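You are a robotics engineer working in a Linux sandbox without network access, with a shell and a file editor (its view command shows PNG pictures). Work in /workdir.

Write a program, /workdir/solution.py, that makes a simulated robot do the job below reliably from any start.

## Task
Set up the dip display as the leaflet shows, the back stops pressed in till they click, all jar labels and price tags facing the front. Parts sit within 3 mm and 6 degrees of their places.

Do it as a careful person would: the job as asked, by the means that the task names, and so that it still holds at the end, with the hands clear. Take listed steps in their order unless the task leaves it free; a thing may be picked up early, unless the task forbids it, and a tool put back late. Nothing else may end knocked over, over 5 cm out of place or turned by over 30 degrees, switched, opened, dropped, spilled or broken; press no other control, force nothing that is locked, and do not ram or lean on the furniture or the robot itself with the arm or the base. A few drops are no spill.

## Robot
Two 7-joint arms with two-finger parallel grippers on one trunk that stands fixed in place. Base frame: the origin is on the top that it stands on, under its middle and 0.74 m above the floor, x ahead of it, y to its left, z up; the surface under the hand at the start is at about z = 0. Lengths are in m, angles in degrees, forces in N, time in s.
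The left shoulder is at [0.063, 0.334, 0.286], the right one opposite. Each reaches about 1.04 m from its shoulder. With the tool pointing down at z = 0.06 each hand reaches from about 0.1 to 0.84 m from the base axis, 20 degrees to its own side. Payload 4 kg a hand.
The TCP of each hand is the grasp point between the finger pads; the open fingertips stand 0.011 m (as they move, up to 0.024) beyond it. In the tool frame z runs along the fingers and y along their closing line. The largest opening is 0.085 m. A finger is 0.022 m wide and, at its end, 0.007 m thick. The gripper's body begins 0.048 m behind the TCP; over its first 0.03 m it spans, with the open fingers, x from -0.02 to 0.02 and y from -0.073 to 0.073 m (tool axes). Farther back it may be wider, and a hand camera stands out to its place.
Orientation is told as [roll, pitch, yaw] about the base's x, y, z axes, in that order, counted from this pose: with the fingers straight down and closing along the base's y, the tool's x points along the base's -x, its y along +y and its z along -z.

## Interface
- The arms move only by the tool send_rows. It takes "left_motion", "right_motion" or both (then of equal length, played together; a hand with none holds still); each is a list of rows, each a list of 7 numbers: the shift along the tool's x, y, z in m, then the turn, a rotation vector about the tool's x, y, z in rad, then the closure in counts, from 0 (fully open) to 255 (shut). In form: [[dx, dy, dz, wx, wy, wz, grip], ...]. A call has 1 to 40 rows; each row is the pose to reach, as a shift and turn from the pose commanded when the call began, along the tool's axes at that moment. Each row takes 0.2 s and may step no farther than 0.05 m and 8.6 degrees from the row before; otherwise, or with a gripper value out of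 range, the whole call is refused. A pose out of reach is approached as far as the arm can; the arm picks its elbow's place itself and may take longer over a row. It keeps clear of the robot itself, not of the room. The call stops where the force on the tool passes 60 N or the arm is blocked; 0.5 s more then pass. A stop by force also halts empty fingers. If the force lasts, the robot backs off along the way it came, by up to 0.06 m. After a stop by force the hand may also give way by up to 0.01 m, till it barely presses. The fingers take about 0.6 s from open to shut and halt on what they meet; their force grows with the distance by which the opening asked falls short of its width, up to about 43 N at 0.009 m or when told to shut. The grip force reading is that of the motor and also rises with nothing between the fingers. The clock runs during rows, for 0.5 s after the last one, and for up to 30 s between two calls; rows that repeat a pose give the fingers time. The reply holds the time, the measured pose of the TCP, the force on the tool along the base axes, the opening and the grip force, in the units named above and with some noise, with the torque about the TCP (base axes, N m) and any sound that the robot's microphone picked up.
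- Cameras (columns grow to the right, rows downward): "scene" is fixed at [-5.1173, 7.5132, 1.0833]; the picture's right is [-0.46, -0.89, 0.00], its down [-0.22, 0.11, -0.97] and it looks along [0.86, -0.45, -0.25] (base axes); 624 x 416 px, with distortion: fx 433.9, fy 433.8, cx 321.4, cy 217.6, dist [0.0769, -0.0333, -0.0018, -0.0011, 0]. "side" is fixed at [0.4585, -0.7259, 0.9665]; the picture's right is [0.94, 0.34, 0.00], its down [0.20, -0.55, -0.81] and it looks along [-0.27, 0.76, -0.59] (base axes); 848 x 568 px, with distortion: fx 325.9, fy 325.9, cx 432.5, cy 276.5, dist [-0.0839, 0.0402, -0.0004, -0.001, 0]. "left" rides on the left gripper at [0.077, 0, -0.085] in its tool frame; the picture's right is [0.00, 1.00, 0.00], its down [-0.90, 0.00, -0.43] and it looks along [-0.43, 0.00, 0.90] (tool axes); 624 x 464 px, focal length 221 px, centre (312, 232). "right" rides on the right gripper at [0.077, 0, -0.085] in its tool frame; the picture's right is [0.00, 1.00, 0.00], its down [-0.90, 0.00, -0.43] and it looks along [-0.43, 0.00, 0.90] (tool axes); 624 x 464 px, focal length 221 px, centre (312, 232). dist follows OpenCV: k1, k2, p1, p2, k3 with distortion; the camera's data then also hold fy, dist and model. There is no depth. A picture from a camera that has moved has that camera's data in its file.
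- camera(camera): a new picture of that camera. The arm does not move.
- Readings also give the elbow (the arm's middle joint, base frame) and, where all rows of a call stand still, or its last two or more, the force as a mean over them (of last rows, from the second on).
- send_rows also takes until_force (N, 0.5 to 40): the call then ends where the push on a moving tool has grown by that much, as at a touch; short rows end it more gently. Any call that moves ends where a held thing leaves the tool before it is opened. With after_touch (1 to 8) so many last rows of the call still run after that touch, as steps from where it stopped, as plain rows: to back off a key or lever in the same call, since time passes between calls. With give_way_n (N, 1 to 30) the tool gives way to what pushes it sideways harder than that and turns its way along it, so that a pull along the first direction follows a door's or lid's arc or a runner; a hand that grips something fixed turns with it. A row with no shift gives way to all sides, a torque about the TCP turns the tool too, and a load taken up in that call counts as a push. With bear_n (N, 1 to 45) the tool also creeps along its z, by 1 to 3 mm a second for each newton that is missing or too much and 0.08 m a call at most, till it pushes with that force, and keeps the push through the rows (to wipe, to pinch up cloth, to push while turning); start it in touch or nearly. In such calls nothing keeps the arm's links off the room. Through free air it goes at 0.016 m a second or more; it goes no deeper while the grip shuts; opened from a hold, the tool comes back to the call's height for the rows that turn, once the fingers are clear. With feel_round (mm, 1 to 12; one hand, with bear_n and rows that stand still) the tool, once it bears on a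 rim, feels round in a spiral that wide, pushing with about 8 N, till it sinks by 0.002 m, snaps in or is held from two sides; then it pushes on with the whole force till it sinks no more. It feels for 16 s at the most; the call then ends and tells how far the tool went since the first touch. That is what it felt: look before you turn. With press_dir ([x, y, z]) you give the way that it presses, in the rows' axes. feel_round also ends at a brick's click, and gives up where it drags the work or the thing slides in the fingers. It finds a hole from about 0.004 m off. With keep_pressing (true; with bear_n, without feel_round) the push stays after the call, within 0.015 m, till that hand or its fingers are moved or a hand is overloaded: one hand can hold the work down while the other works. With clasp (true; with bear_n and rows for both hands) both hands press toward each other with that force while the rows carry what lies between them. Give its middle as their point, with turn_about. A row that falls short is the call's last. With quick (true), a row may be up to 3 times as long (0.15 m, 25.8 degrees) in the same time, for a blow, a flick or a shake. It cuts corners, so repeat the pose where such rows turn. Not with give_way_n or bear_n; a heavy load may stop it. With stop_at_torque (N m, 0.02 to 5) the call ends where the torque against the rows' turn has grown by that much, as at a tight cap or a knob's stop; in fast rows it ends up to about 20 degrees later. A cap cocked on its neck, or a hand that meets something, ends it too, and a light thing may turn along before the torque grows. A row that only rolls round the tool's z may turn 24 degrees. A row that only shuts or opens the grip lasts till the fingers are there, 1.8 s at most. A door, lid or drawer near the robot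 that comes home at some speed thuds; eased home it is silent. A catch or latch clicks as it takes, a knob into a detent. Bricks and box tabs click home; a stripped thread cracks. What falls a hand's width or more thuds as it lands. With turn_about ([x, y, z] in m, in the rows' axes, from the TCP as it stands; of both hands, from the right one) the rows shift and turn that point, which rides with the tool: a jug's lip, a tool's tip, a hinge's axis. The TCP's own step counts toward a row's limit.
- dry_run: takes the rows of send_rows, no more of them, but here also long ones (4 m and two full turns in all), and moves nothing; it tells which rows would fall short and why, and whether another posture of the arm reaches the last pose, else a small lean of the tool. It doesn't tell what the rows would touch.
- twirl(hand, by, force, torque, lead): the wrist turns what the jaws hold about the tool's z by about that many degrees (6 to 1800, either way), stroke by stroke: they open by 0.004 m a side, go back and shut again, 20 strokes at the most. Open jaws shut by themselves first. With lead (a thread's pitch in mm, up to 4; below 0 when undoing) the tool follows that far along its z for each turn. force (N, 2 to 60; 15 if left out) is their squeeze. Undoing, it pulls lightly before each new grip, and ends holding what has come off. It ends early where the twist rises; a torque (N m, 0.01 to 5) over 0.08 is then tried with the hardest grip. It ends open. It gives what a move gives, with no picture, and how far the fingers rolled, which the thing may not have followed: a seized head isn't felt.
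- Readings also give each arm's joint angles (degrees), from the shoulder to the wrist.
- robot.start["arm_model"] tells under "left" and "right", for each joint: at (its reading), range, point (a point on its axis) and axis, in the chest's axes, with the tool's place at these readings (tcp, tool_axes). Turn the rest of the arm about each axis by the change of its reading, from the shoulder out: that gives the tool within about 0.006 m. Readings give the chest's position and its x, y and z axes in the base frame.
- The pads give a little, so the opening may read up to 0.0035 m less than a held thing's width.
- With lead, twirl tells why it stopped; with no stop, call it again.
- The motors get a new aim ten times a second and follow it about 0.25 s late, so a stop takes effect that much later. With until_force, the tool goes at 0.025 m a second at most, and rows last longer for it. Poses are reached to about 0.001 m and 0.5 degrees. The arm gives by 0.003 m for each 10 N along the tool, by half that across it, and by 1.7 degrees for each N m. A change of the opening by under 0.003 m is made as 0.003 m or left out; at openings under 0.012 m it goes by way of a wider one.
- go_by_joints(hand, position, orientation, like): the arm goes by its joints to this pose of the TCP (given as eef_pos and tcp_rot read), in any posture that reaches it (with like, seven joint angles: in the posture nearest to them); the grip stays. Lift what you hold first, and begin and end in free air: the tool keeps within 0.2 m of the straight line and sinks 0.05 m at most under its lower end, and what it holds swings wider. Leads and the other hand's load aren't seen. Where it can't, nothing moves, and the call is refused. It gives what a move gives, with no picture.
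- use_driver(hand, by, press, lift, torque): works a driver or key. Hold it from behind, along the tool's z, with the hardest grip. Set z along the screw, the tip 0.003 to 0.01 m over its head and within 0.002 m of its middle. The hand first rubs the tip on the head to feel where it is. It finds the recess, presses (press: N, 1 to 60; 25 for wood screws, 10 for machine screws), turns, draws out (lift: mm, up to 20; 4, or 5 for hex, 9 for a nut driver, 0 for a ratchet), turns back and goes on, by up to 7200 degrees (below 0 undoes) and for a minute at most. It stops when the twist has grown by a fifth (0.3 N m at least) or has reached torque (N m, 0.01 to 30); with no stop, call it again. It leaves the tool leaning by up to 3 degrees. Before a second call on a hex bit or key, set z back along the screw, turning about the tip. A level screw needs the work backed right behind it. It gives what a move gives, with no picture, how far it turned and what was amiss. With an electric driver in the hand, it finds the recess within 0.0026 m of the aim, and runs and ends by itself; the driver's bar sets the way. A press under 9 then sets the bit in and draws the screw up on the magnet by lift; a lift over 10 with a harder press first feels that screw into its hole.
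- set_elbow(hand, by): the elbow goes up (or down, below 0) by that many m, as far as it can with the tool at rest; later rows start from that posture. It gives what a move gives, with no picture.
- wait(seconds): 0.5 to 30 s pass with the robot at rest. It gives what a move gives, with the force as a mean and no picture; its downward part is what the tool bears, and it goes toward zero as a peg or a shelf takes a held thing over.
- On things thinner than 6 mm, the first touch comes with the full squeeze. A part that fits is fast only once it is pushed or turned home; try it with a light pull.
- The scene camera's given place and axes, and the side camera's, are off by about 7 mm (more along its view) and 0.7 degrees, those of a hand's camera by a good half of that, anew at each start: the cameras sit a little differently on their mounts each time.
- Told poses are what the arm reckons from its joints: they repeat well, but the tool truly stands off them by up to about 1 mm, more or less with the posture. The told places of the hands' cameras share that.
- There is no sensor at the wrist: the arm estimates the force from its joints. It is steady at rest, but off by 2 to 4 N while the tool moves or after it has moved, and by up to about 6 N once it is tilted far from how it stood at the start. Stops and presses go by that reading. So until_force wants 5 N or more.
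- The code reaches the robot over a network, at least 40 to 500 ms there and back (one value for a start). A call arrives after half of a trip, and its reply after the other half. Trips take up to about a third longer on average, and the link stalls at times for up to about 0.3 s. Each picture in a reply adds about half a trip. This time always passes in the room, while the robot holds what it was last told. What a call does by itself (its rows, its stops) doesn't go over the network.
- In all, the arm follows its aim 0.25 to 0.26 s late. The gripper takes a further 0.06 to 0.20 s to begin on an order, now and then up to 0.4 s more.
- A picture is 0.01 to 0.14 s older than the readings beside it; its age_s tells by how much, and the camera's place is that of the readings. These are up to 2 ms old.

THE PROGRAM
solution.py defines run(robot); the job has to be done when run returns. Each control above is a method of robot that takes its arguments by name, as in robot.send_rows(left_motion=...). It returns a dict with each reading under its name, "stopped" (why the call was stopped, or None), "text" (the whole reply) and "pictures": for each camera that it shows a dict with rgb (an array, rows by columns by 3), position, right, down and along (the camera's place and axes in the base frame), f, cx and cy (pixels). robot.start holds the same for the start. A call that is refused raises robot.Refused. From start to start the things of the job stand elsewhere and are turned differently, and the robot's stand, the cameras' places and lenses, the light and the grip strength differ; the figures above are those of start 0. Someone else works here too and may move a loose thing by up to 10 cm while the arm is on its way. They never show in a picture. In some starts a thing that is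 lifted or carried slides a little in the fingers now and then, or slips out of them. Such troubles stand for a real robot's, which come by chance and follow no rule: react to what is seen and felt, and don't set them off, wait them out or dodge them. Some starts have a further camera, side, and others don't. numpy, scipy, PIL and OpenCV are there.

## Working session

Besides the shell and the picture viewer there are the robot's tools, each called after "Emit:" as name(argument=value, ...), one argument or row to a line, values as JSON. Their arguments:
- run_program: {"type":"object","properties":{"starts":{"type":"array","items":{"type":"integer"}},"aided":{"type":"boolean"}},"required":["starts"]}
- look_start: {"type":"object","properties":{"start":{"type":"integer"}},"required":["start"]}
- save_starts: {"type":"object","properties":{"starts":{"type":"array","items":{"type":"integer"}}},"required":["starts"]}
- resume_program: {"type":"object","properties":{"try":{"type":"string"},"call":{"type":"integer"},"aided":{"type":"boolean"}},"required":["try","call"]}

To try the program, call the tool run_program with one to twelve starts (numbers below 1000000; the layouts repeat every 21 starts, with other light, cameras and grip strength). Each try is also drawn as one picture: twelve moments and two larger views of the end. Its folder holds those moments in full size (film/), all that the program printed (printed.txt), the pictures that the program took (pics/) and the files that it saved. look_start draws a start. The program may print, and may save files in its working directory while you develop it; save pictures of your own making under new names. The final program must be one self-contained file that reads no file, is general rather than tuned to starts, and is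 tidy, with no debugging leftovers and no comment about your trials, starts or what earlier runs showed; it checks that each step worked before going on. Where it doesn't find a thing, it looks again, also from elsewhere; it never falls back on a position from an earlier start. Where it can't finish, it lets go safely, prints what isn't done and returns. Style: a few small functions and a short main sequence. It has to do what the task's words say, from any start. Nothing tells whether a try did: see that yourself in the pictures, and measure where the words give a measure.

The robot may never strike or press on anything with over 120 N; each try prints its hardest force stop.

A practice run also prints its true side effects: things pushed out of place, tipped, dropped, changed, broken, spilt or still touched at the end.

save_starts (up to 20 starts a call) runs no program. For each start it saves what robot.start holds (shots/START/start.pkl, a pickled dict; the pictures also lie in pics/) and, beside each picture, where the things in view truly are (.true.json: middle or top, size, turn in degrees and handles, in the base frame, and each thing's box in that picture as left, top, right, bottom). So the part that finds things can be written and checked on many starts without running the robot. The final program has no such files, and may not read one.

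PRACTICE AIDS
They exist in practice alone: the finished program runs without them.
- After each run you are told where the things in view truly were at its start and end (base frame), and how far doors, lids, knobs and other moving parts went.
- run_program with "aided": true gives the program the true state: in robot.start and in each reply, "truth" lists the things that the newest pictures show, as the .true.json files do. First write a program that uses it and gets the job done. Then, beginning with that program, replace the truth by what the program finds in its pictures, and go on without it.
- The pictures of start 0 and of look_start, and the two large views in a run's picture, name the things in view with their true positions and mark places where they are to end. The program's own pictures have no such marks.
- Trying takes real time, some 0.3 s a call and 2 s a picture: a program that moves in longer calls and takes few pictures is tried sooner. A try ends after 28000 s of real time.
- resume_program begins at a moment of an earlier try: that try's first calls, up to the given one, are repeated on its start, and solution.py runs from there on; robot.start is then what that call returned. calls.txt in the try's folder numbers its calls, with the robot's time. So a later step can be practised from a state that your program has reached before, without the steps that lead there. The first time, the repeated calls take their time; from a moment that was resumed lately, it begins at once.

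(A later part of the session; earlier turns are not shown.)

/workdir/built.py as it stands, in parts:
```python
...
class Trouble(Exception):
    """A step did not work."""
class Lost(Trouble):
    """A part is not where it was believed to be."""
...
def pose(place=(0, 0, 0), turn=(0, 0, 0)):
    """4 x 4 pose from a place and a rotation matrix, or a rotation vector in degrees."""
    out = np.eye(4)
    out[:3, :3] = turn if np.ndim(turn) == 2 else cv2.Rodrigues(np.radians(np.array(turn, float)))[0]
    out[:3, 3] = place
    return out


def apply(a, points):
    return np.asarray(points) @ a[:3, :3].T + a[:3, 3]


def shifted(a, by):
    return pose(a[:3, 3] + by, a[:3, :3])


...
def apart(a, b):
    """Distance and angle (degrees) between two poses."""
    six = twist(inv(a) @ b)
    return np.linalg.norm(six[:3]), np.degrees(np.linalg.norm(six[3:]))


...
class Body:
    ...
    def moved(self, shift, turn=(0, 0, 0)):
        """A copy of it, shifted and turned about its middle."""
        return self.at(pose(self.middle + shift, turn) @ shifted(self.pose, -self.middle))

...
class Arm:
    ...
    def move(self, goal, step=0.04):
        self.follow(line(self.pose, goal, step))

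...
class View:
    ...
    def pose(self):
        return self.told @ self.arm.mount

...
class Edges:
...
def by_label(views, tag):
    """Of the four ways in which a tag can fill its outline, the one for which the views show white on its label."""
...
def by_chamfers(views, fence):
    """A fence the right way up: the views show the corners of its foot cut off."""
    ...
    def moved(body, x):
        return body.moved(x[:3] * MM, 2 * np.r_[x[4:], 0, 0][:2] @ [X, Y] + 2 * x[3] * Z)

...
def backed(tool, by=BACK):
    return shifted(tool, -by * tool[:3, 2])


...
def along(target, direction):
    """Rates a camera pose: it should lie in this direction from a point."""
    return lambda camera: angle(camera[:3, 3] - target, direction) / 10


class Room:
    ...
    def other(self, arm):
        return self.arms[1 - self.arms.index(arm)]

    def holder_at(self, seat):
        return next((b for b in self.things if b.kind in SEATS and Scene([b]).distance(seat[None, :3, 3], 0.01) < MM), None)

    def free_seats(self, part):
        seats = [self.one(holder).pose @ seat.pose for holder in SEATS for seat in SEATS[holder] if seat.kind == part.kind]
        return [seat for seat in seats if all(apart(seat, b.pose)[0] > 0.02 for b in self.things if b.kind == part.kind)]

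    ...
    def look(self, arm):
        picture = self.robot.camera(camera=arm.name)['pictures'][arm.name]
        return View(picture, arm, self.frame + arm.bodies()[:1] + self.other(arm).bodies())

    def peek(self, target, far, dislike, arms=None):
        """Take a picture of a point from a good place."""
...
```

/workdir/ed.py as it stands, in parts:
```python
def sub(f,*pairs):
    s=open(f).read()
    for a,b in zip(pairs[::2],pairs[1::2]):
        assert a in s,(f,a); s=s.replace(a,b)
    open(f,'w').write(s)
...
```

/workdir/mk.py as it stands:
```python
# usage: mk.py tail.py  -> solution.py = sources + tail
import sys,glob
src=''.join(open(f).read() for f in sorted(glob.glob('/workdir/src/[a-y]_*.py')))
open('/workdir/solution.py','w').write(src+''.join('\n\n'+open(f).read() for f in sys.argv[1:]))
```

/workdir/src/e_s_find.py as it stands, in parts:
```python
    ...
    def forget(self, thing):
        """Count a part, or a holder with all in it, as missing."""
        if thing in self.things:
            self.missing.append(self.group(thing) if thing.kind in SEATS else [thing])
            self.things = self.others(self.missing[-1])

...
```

```bash
cd /workdir; cat src/e_s_find.py src/f_work.py; cat tail_log.py; cat lg.sh ed.py
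```

```text
    def resting(self, views, part, spot):
        """The part as it has most likely come to rest near a spot, or None."""
        def rated(trial):
            share, count = fit_resting(views, trial, self.others([self.one('backdrop')]))
            return count * (share - 0.4) * (abs(tops.clearance(Scene([trial]), pose())) < 0.006), trial

        tops = Scene([b for b in self.things if b.holder or b.kind in ('table', *SEATS)])
        maps = [stray_patch(view, part, self.things) for view in views]
        middle = patch_middle(views, maps, spot[:2] - 0.08, spot[:2] + 0.08)
        trials = [part.at(seat) for seat in self.free_seats(part) if apart(seat, pose(spot))[0] < 0.25]
        trials += lying_flat(views, maps, part, spot)
        trials += () if middle is None else outlines(views, maps, part, middle)
        worth, best = 10, None
        while (better := max(map(rated, trials), key=lambda option: option[0], default=(0, None)))[0] > worth:
            worth, best = better[0] + 10, better[1]
            trials = shaken(best)
        return best

    def find(self, part):
        """Look for a part from several sides round the place where it was last, then everywhere."""
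        aim = part.middle * [1, 1, 0]
        views, region = [self.peek(aim, 0.36, from_above(aim))], (aim[:2] - 0.2, aim[:2] + 0.2)
        for radius in (0.3, 0.22, 0.4, None):
            middle = patch_middle(views, [stray_patch(view, part, self.things) for view in views], *region)
            aim, close = aim if middle is None else middle, []
            for _ in range(3):
                close.append(self.peek(aim, 0.26, from_above(aim, close, 30)))
            if found := self.resting(close, part, aim):
                if part.kind == 'tag':
                    faces = [self.peek(found.middle, 0.22, along(found.middle, side * found.pose[:3, 0])) for side in (-1, 1)]
                    found = by_label(close + faces, found)
                found.holder = self.holder_at(found.pose) if found.kind != 'jar' and found.upright else None
                return self.things.append(found)
            if radius:
                views, region = self.sweep(radius, (-35, 15, 65)), self.region(0)
        raise Trouble(f'cannot find the {part}')

    def forget(self, thing):
        """Count a part, or a holder with all in it, as missing."""
        if thing in self.things:
            self.missing.append(self.group(thing) if thing.kind in SEATS else [thing])
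            self.things = self.others(self.missing[-1])

    def refind(self):
        """Find again all that is missing."""
        while self.missing:
            thing, *_ = group = self.missing[0]
            if thing.kind in SEATS:
                view = self.peek(thing.middle, 0.3, from_above(thing.middle))
                self.discover([view], [b.at(inv(thing.pose) @ b.pose) for b in group], YAWS)
            else:
                self.find(thing)
            self.missing.pop(0)

    def place_backdrop(self):
        """The cartons and the leaflet count as standing close behind the base, but not where a loose part is."""
        backdrop, parts = self.one('backdrop'), Scene([b for b in self.things if b.kind in PINCHES])
        backdrop.pose = self.one('table').pose
        while parts.clearance(Scene([backdrop]), pose(), MM) < 0:
            backdrop.pose = shifted(backdrop.pose, X * 0.005)


# ---------------------------------------------------------------- handling parts

SUNK = dict(divider=0.012, stop=0.012, fence=0.014, tag=0.01, flag=0.014)  # below the rim of the slot


def align(room, view, body):
    """Fit a body, with its holder and all in that, to a close view; how the group moved."""
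    group, before = room.group(body), body.pose
    shift, turn = (2, 2, 0.5), (0, 0, 0 if body.kind == 'jar' and body.upright else 2)
    if held := any(arm.held is body for arm in room.arms):
        shift, turn = 3, 5
    if group[0].kind in SEATS:
        level = pose(group[0].pose[:3, 3] * [1, 1, 0], Z * yaw_of(group[0].pose)) @ inv(group[0].pose)
        turn = 0.12, 0.12, 0.7
        for member in group:
            member.pose = level @ member.pose
    share, count = fit([view], group, room.others(group), spreads(shift, turn), (7, 4, 2, 2), pose(group[0].middle))
    if not held and group[0].kind != 'base' and count > 20 and share < 0.3:
        raise Lost(group[0], 'is not where it was')
    return body.pose @ inv(before)


def measure(room, view, part):
    """Where a view shows a part near its believed pose: a copy of it there. The flag can only lean in its slot."""
    seen, axes = part.at(part.pose), part.pose if part.kind == 'flag' else pose(part.middle)
    spread = dict(jar=((3, 3, 0), 0), flag=(0.3, (0.5, 3, 1))).get(part.kind, ((1, 1, 4), (2, 2, 0.5)))
    share, count = fit([view], [seen], room.others([part]), spreads(*spread), (9, 6, 3, 2), axes)
    if count > 20 and max(share, match([view], [part], room.others([part]))[0]) < 0.35:
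        raise Lost(part, 'is not where it should be')
    return seen


def face(room, jar, most):
    """Find how a jar is turned, with so many looks at where an end of its label is likely to be; whether that did it."""
    cameras, things = [], Scene(room.others([jar]))
    while (odds := read_label(jar))[5:-4].sum() > 0.001:
        if len(cameras) == most:
            return False
        ends = (np.roll(odds, 180 - LABEL) + np.roll(odds, 180 + LABEL)).reshape(-1, 5).sum(1)

        def dislike(camera):
            weight = legibility(camera[:3, 3], jar, things, np.s_[::3, 2::5])[2].mean(0)
            return (5 * any(apart(camera, c)[0] < 0.05 for c in cameras)
                    - 12 * ends @ (weight / (weight + jar.label[3, 2::5] + 0.3)))

        view = room.peek(jar.pose[:3, 3] + Z * 0.03, 0.24, dislike)
        cameras.append(view.pose)
        room.review(view, jar)
    return True


def touch_down(room, arm):
    """Fingertips that are just above the top on which a part lies go on till they touch it, to get all of a thin edge."""
    lower = shifted(arm.pose, -Z * 0.0045)
    tops = Scene([b for b in room.things if b.kind in ('table', *SEATS)])
    if tops.clearance(bare_hand(round(arm.gap / MM)), lower, MM) < 0:
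        arm.probe(lower, 6)


def pick(room, arm, part, grasp):
    """Take a part and lift it clear of its seat."""
    room.go(arm, backed(part.pose @ grasp.pose), opening(grasp.width))
    view = room.look(arm)
    room.review(view)
    align(room, view, part)
    if part.holder:
        measure(room, view, part)
    tool = part.pose @ grasp.pose
    arm.move(backed(tool, 0.025))
    if arm.probe(tool, 10) < 0.003:
        arm.settle(tool)
        if not part.upright:
            touch_down(room, arm)
        arm.fingers(0)
    if abs(arm.gap - grasp.width) > 0.004:
        arm.fingers(opening(grasp.width))
        arm.move(backed(tool))
        raise Trouble(f'the fingers missed the {part}')
    along_pads = twist(inv(tool) @ arm.pose) * [1, 0, 1, 0, 1, part.kind == 'jar']
    arm.held, arm.grasp, arm.width = part, inv(part.pose) @ tool @ untwist(along_pads), grasp.width
    part.holder = None
    if room.other(arm).held:
        let_go(room.other(arm), 0.11)
    arm.move(shifted(tool, Z * 0.025), 0.007)


def hover(room, arm, end):
    """The tool pose above a seat from which the held part can be moved about, even if it has slid."""
    things, part = Scene(room.others([arm.held])), Scene([arm.held.at(pose())])
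    rise = next((h for h in np.arange(0.015, 0.09, 0.005) if things.clearance(part, shifted(end, Z * h)) > 0.006), 0.09)
    tool = end @ arm.grasp
    return shifted(tool, Z * (rise + SLIDE[arm.held.kind]) - 0.012 * tool[:3, 2] * [1, 1, 0])


def over(arm, tool):
    """A tool pose moved to the height at which the hand is."""
    return shifted(tool, Z * (arm.pose[2, 3] - tool[2, 3]))


def insert(arm, tool, short):
    """Lower the held part into a slot, to end this much short of its floor, and feel round if it ends higher.

    A part that sinks no farther then has slid in the fingers and is in all the same."""
    arm.probe(shifted(tool, -Z * (0 if short > MM else 0.012)), 12)
    for reach in (5, 10):
        if arm.pose[2, 3] - tool[2, 3] < max(0.0015, SUNK[arm.held.kind] / 2 - short) or arm.feel(reach):
            return
        arm.nudge(Z * 0.003)
        arm.settle(over(arm, tool))
        arm.probe(tool, 12)
    if arm.pose[2, 3] - tool[2, 3] > SLIDE[arm.held.kind] + 0.003:
        arm.move(shifted(arm.pose, Z * 0.02))
        raise Trouble(f'the {arm.held} does not go in')


def stand(arm, tool):
    """Set the held part on a top, again and again till it is on its spot, for no slot guides it."""
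    aim = tool
    for _ in range(4):
        arm.probe(shifted(aim, -Z * 0.012), 10)
        off = (arm.pose - tool)[:3, 3]
        if off[2] > SLIDE[arm.held.kind] + 0.004:
            raise Trouble(f'something is in the way of the {arm.held}')
        if np.hypot(*off[:2]) < 0.0006 or arm.held.kind != 'jar':
            break
        aim = over(arm, tool)
        arm.move(shifted(aim, Z * 0.003))


def let_go(arm, back=BACK):
    arm.held = None
    arm.fingers(opening(arm.width))
    arm.move(backed(arm.pose, back), 0.015)


def put(room, arm, seat):
    """Set the held part into a seat, or on the table, and let it go."""
    part, holder = arm.held, room.holder_at(seat)
    room.go(arm, hover(room, arm, ways_in(room, arm, seat)[0]))
    if holder:
        seat = align(room, room.look(arm), holder) @ seat
    for end in ways_in(room, arm, seat):
        tool = end @ arm.grasp
        if arm.can_follow([over(arm, tool), shifted(tool, Z * 0.005), tool]):
            break
    else:
        raise Trouble(f'the hand cannot lower the {part}')
    arm.settle(over(arm, tool))
    arm.clicked = False
    if holder and part.kind in SUNK:
        insert(arm, tool, apart(end, seat)[0])
    else:
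        stand(arm, tool)
    if part.kind == 'flag':
        arm.settle(over(arm, tool))
    part.pose, part.holder = seat, holder
    let_go(arm)


def set_aside(room, arm):
    """Leave the held part on the bare table, however it hangs in the fingers."""
    part = arm.held
    tools = [shifted(arm.pose, spot + Z * 0.12 - part.middle) for spot in room.free_spots(part)]
    with contextlib.suppress(Trouble):
        room.go(arm, min(tools, key=arm.strain, default=arm.pose))
        arm.probe(shifted(arm.pose, -Z * part.middle[2]), 8)
    let_go(arm)
    room.forget(part)


def free_hands(room):
    for arm in room.arms:
        if arm.held:
            set_aside(room, arm)


def push(arm, free, most):
    """From a touch, bear down harder and harder, till there is a click or this force; then ease off."""
    sunk = np.zeros(3)
    while not arm.clicked and np.linalg.norm(arm.force) < most and sunk[2] > -0.06:
        force = arm.force - free
        step = np.r_[force[:2] * 0.0002, -0.005 if force[2] < 30 else -0.002]
        sunk += step
        if arm.nudge(step)['stopped']:
            return
    arm.nudge(-sunk)


def reach_top(room, part):
    """Bring shut fingertips over a part; the arm, and the tool pose in the part's frame at which they touch it."""
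    failed = []
    while True:
        arm, touch = best_press(room, part, failed)
        with contextlib.suppress(Trouble):
            room.go(arm, shifted(part.pose @ touch, Z * 0.03), 0)
            return arm, touch
        failed.append(touch)


def press(room, part):
    """Press a part home with the shut fingertips: a stop till it clicks, others till their top is at its height."""
    arm, touch = reach_top(room, part)
    align(room, room.look(arm), part)
    tool = part.pose @ touch
    arm.settle(shifted(tool, Z * 0.015))
    free, arm.clicked = arm.force, False
    arm.probe(shifted(tool, -Z * 0.012), 10)
    proud = arm.pose[2, 3] - tool[2, 3]
    if part.kind == 'stop' and abs(proud) < 0.006:
        push(arm, free, 53)
    elif proud > 0.002:
        push(arm, free, 20)
    proud = arm.pose[2, 3] - tool[2, 3]
    arm.nudge(Z * 0.002)
    arm.move(shifted(tool, Z * 0.03))
    if proud < -0.006 and not arm.clicked:
        raise Lost(part, 'is not in its slot')
    if not arm.clicked if part.kind == 'stop' else proud > 0.003:
        part.pose = shifted(part.pose, Z * max(proud, 0))
        raise Trouble(f'the {part} does not go home')


def inspect(room, view, part, most):
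    """Check in a view that a part sits where it was set; one that no slot holds tight, within this much."""
    seen = measure(room, view, part)
    off = np.linalg.norm(seen.middle - part.middle)
    if part.kind in ('jar', 'flag') and off > most:
        part.pose, part.seat = seen.pose, None
        raise Trouble(f'the {part} is {off / MM:.0f} mm out of place')


def check_label(room, jar):
    """Check that a jar's label faces the way that it was meant to."""
    before = jar.pose
    jar.label = np.zeros_like(jar.label)
    jar.label[4] = -(((np.arange(360) + 180) % 360 - 180) / 6) ** 2 / 2
    face(room, jar, 2)
    turn = apart(before, jar.pose)[1]
    if turn > 3.5:
        raise Trouble(f'the label of the {jar} is turned by {turn:.0f} degrees')
    jar.pose = before


# ---------------------------------------------------------------- the job

def plan(room, seat, goal):
    """The next move that brings a spare part of the right kind toward a seat. A fallen one is taken first."""
    room.place_backdrop()
    spares = sorted((b for b in room.things if str(b) == str(seat) and not b.seat), key=lambda b: apart(b.pose, goal)[0])
    astray = [b for b in spares if not b.upright or not b.holder and b.pose[2, 3] > 0.01 or apart(b.pose, goal)[0] < 0.02]
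    for parts in [astray[:1]] + ([[b] for b in spares] if seat.kind == 'jar' else [spares]):
        moves = [next_move(room, part, goal if readable(room, part) else pose(room.free_spots(part)[0])) for part in parts]
        if any(move.part for move in moves):
            return min(moves, key=lambda move: move.cost)
    room.banned.clear()
    raise Trouble(f'no hand can bring the {seat} to its place')


def readable(room, part):
    """False for a standing jar whose label can't be made out where it is."""
    return part.kind != 'jar' or not part.upright or bool(part.holder) or face(room, part, 8)


def carry(room, move):
    """Pick a part, and put it down or hold it out. If that fails, it goes back to its holder and the grip is banned."""
    _, part, arm, grasp, place, before = move
    if before:
        carry(room, before)
    origin, holder = part.pose, part.holder
    try:
        pick(room, arm, part, grasp)
        if place[2, 3] > 0.15:
            room.go(arm, place @ arm.grasp)
        else:
            put(room, arm, place)
    except Lost:
        raise
    except Trouble:
        room.banned |= {(arm, g) for g in grasps(part.kind) if g.width == grasp.width and apart(g.pose, grasp.pose)[1] < 12}
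        if arm.held and holder:
            put(room, arm, origin)
        raise


def fill(room, seat):
    """Move a part to a seat on the base and make sure that it sits there, or move it to a stand on the way."""
    goal = room.one('base').pose @ seat.pose
    move = plan(room, seat, goal)
    part = move.part
    carry(room, move)
    if move.seat is not goal:
        if not part.holder:
            room.forget(part)
        return
    if part.kind == 'jar':
        view = room.look(move.arm)
        align(room, view, part)
        inspect(room, view, part, 0.002)
        check_label(room, part)
    elif part.kind in TOPS and not (part.kind == 'stop' and move.arm.clicked):
        press(room, part)
    part.seat = seat
    room.banned.clear()


def check(room):
    """Look at the display from above: all that was set must still be in its place."""
    base = room.one('base')
    view = room.peek(base.middle, 0.3, from_above(base.middle))
    align(room, view, base)
    for part in room.group(base)[1:]:
        if part.kind != 'stop':
            inspect(room, view, part, 0.0026)


def empty(room, seats):
    return [seat for seat in seats if not any(b.seat is seat for b in room.things)]


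def complete(room, steps):
    """Fill the seats of these steps in their order, the one nearest to a shoulder first, and mend any mishap."""
    mishaps, base = collections.Counter(), room.one('base').pose

    def rank(seat):
        return mishaps[seat] // 2 + min(np.hypot(*((base @ seat.pose)[:3, 3] - arm.shoulder)[:2]) for arm in room.arms)

    for _ in range(40):
        seat = next((min(seats, key=rank) for step in steps if (seats := empty(room, step))), None)
        try:
            free_hands(room)
            room.refind()
            if not seat:
                return check(room)
            fill(room, seat)
        except (Trouble, room.robot.Refused) as why:
            print('Mishap:', why)
            mishaps[seat] += 1
            if isinstance(why, Lost):
                room.forget(why.part)
            if mishaps[seat] > 9:
                break
    raise Trouble('too many mishaps')


def run(robot):
    room = Room(robot)
    try:
        room.survey()
        for count in range(1, len(STEPS) + 1):
            complete(room, STEPS[:count])
    except (Trouble, robot.Refused) as why:
        print(f'Stopped: {why}. Not done:', ', '.join(map(str, empty(room, SEATS['base']))))
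    with contextlib.suppress(Trouble, robot.Refused):
        free_hands(room)
        room.go(room.arms[0], room.arms[0].rest, WIDEST)
import sys, time, pickle, traceback, re
_run=run
class _Spy:
    def __init__(s,r): s.r=r; s.start=r.start; s.Refused=r.Refused; s.n=0; s.t=0; s.truth=[]; s.note=''
    def __getattr__(s,name):
        f=getattr(s.r,name)
        def call(**k):
            try: r=f(**k)
            except s.r.Refused as e: print('      !! refused',name,e); raise
            s.n+=1; s.t=r.get('t',s.t); s.last=r
            if 'truth' in r: s.truth=r['truth']
            _T.write(f'--- {s.n} {name} {[(a,len(b) if isinstance(b,list) else b) for a,b in k.items()]}\n{r["text"]}\n')
            h='left' if 'left_motion' in k or k.get('hand')=='left' else 'right'
            snd=[l for l in r['text'].split('\n') if re.search('sound|heard|click|thud',l,re.I)]
            if name=='dry_run':
                if 'fall short' in r['text']: print(f'      #{s.n} dry',r['text'][:130].replace('\n',' | '))
            elif name!='camera' and (r.get('stopped') or snd or 'until_force' in k or 'feel_round' in k or name!='send_rows' or abs(r[h+'_ft_force'][2])>9):
                print(f'      #{s.n} t={s.t:.0f}',name,h,k.get('until_force',k.get('by','feel' if 'feel_round' in k else '')),np.round(np.array(r[h+'_eef_pos'])*1000,1),'F',r[h+'_ft_force'],'gap',r[h+'_finger_gap'],re.sub('the force on the tool changed.*','touch',r.get('stopped') or '').replace('; the commanded pose is now the measured one','')[:150],snd or '')
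            return r
        return call
def _fmt(v):
    if isinstance(v,Move): return ' '.join(map(_fmt,v))
    if isinstance(v,Arm): return v.name
    if isinstance(v,Grasp): return 'grasp(w%d %s lean%.0f)'%(v.width*1000,np.round(v.pose[:3,3]*1000),angle(v.pose[:3,2],-Z))
    if isinstance(v,Body): return '%s@%s/%.0f%s'%(v,np.round(v.pose[:3,3]*1000,1),yaw_of(v.pose),'' if v.pose[2,2]>0.999 else ' up%s'%v.pose[2,:3].round(2))
    if isinstance(v,np.ndarray) and v.shape==(3,): return str(np.round(v*1000,1))
    if isinstance(v,np.ndarray) and v.shape==(4,4): return '%s/%.1f'%(np.round(v[:3,3]*1000,1),yaw_of(v))
    if isinstance(v,(list,tuple)): return '['+' '.join(map(_fmt,v[:1] if v and isinstance(v[0],(Body,View)) else v[:5]))+']'
    if isinstance(v,(float,np.floating)): return '%.3g'%v
    if isinstance(v,(Room,View)) or callable(v): return ''
    return str(v)
_depth=[0]
def _trace(owner,name,enter=True):
    f=owner[name] if isinstance(owner,dict) else getattr(owner,name)
    def g(*a,**k):
        pre=' '*_depth[0]; c=time.process_time(); txt=' '.join(filter(None,map(_fmt,a)))
        if enter: print(f'{pre}> {name} #{_S.n} t={_S.t:.0f}',txt)
        _depth[0]+=1
        try: r=f(*a,**k)
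        except Trouble as e: print(f'{pre}!! {name}: {type(e).__name__} {e}'); raise
        finally: _depth[0]-=1
        if r is not None or not enter: print(f'{pre}= {name}',txt if not enter else '','->',_fmt(r),'(%.1fs)'%(time.process_time()-c))
        return r
    if isinstance(owner,dict): owner[name]=g
    else: setattr(owner,name,g)
_NAMES=dict(divider='divider',stop='stop',fence='fence',jar='jar',tag='price tag',flag='flag')
def _versus(b):
    c=(lambda S:apply(b.pose,(S.low.min(0)+S.high.max(0))/2))(Scene([b.at(pose())]))
    T=[t for t in _S.truth if _NAMES.get(b.kind,'?') in t['name'] and (b.colour or '') in t['name']]
    if not T: return None
    t=min(T,key=lambda t:np.linalg.norm(t['centre']-c)); off=90; m=180 if b.kind in TWO_FACED else 360
    return np.round((t['centre']-c)*1000,1),round((t['yaw']+off-yaw_of(b.pose)+m/2)%m-m/2,1),t['tilt']
_face=face
def face(room,jar,most):
    before=jar.pose; r=_face(room,jar,most)
    if most==2: print('   label turn %.1f'%apart(before,jar.pose)[1],_versus(jar))
    return r
_look=Room.look
def _look2(room,arm):
    v=_look(room,arm); v.n=_S.n; who=sys._getframe(1).f_code.co_name
    pickle.dump(dict(jpg=cv2.imencode('.jpg',np.ascontiguousarray(_S.last['pictures'][arm.name]['rgb'][...,::-1]),[cv2.IMWRITE_JPEG_QUALITY,96,cv2.IMWRITE_JPEG_SAMPLING_FACTOR,cv2.IMWRITE_JPEG_SAMPLING_FACTOR_444])[1],n=_S.n,who=who,arm=arm.name,pose=arm.pose,gap=arm.gap,mount=arm.mount,gain=arm.gain,told=v.told,f=v.f,centre=v.centre,truth=_S.truth,
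        held=room.things.index(arm.held) if arm.held else None,blockers=[(b.kind,b.pose) for b in v.blockers],other_gap=room.other(arm).gap,
        things=[(b.kind,b.colour,b.pose,room.things.index(b.holder) if b.holder else None,SEATS['base'].index(b.seat) if b.seat else None) for b in room.things]),_L); _L.flush()
    out=[]
    if _S.truth:
        for b in room.things:
            d=_versus(b) if b.kind in _NAMES else None
            if d and (b is arm.held or b is _S.part or 3<np.linalg.norm(d[0])<50 and b.kind=='jar'): out.append(f'{b}{"*" if b is arm.held else ""} true-est {d[0]} yaw {d[1]} tilt {d[2]}')
    print(' '*_depth[0]+f'look #{_S.n} {arm.name} ({who})','; '.join(out))
    return v
Room.look=_look2
def run(robot):
    global _S,_T,_L
    out=sys.stdout; sys.stdout=open('log.txt','w',buffering=1); _T=open('texts.txt','w',buffering=1); _L=open('looks.pkl','wb'); _S=_Spy(robot); _S.part=None
    np.set_printoptions(suppress=True,linewidth=200)
    G=globals()
    def remember(name,i):
        f=G[name]
        def g(*a,**k): _S.part=a[i]; return f(*a,**k)
        G[name]=g
    remember('pick',2); remember('face',1)
    for n in _ENTER:
        if n in G: _trace(G,n)
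        elif hasattr(Room,n): _trace(Room,n)
        elif hasattr(Arm,n): _trace(Arm,n)
    for n in _EXIT:
        if n in G: _trace(G,n,False)
        elif hasattr(Room,n): _trace(Room,n,False)
    try: _run(_S)
    except KeyboardInterrupt: pass
    except Exception: traceback.print_exc(file=sys.stdout); print('CRASH',file=out)
    print('END t=%.0f cpu=%.0f calls=%d'%(_S.t,time.process_time(),_S.n))
    sys.stdout.flush(); print(''.join(l for l in open('log.txt') if l.startswith(("Stopped","END","Mishap")) and "purpose" not in l).replace('Mishap: ','')[:700],file=out); sys.stdout=out
_ENTER='fill pick put swing survey press find set_aside check'.split()
_EXIT='discover resting calibrate next_move align face measure insert by_label'.split()
#!/bin/bash
# lg.sh run from-regex [lines]: compact log
awk "/$2/{f=1} f" runs/$1*/log.txt | grep -v "^ *= align\|= inspect\|set_elbow" | sed 's/  */ /g; s/send_rows //; s/stopped in row [0-9]* ([a-z]* hand): //' | cut -c1-${4:-190} | head -${3:-40}
def sub(f,*pairs):
    s=open(f).read()
    for a,b in zip(pairs[::2],pairs[1::2]):
        assert a in s,(f,a); s=s.replace(a,b)
    open(f,'w').write(s)
def cut(f,a,b,new):
    s=open(f).read(); i=s.index(a); j=s.index(b,i+1) if b else len(s); open(f,'w').write(s[:i]+new+s[j:])
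```

```bash
cd /workdir; cp -r src src_bak7; cat > e9.py <<'EOF'
from ed import *
sub('src/e_s_find.py',
"""                if part.kind == 'tag':
                    faces = [self.peek(found.middle, 0.22, along(found.middle, side * found.pose[:3, 0])) for side in (-1, 1)]
                    found = by_label(close + faces, found)
                found.holder = self.holder_at(found.pose) if found.kind != 'jar' and found.upright else None
                return self.things.append(found)
""",
"""                found = self.which_way(close, found)
                if found.kind != 'jar' and found.upright and any(apart(s, found.pose)[0] < 0.003 for s in self.free_seats(found)):
                    found.holder = self.holder_at(found.pose)
                return self.things.append(found)
""",
"""    def find(self, part):
""",
"""    def which_way(self, views, part):
        \"\"\"The outline of a tag or of a fallen fence leaves open which way round it is: take a closer look.\"\"\"
        if part.kind == 'tag':
            faces = [side * part.pose[:3, 0] for side in (-1, 1)]
            return by_label(views + [self.peek(part.middle, 0.22, along(part.middle, face)) for face in faces], part)
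        if part.kind == 'fence' and abs(part.pose[2, 2]) < 0.9:
            ends, face = apply(part.pose, [(0, y, 0.017) for y in (-0.104, 0.104)]), part.pose[:3, 0] * np.sign(part.pose[2, 0])
            return by_chamfers([self.peek(end, 0.18, along(end, face)) for end in ends], part)
        return part.moved(0, 180 * part.pose[:3, 0]) if part.kind == 'fence' and part.pose[2, 2] < 0 else part

    def find(self, part):
""")
sub('src/f_work.py',
"""        arm.move(backed(tool))
        raise Trouble(f'the fingers missed the {part}')
""",
"""        arm.move(backed(tool))
        if not part.holder and not room.other(arm).held:
            room.forget(part)
        raise Trouble(f'the fingers missed the {part}')
""",
"""        part.pose = shifted(part.pose, Z * max(proud, 0))
        raise Trouble(f'the {part} does not go home')
""",
"""        raise Lost(part, 'does not go home')
""")
EOF
python e9.py; python mk.py tail_log.py; python -c "import solution"; cat tail_inject.py
```

```text
_rng=np.random.default_rng(); _doomed={}
_follow0=Arm.follow
def _follow1(arm,path):
    if arm.held and _doomed.get(arm.held.kind,0) and len(path)>1 and sys._getframe(1).f_code.co_name=='travel' and arm.held.upright:
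        _doomed[arm.held.kind]-=1; _follow0(arm,path[:_rng.integers(1,len(path)+1)]); part=arm.held; arm.held=None
        print('INJECT drop',_fmt(part)); arm.fingers(arm.width+0.008); raise Lost(part,'was dropped on purpose')
    _follow0(arm,path)
Arm.follow=_follow1
_find0=Room.find
def _find1(room,thing):
    _find0(room,thing); print('   FOUND',_fmt(room.things[-1]),_versus(room.things[-1]))
Room.find=_find1
_fmt0=_fmt
def _fmt(v):
    if isinstance(v,Move): return ('' if not v.before else _fmt(v.before)+' THEN ')+' '.join(map(_fmt0,(v.cost,v.arm,v.grasp,v.seat)))
    return _fmt0(v)
def _run(robot):
    room=Room(robot); room.survey(); r=_rng.integers
    for seat in (STEPS[0][r(4)],STEPS[1][r(3)],STEPS[2][0],*_rng.choice(STEPS[3],2,replace=False),STEPS[5][r(3)],STEPS[6][0]):
        _doomed[seat.kind]=1
        try: complete(room,[[seat]]); print('END OK',seat,_versus([b for b in room.things if b.seat is seat][0]))
        except Trouble as e:
            print('END FAIL',seat,e); free_hands(room); room.missing=[]
```

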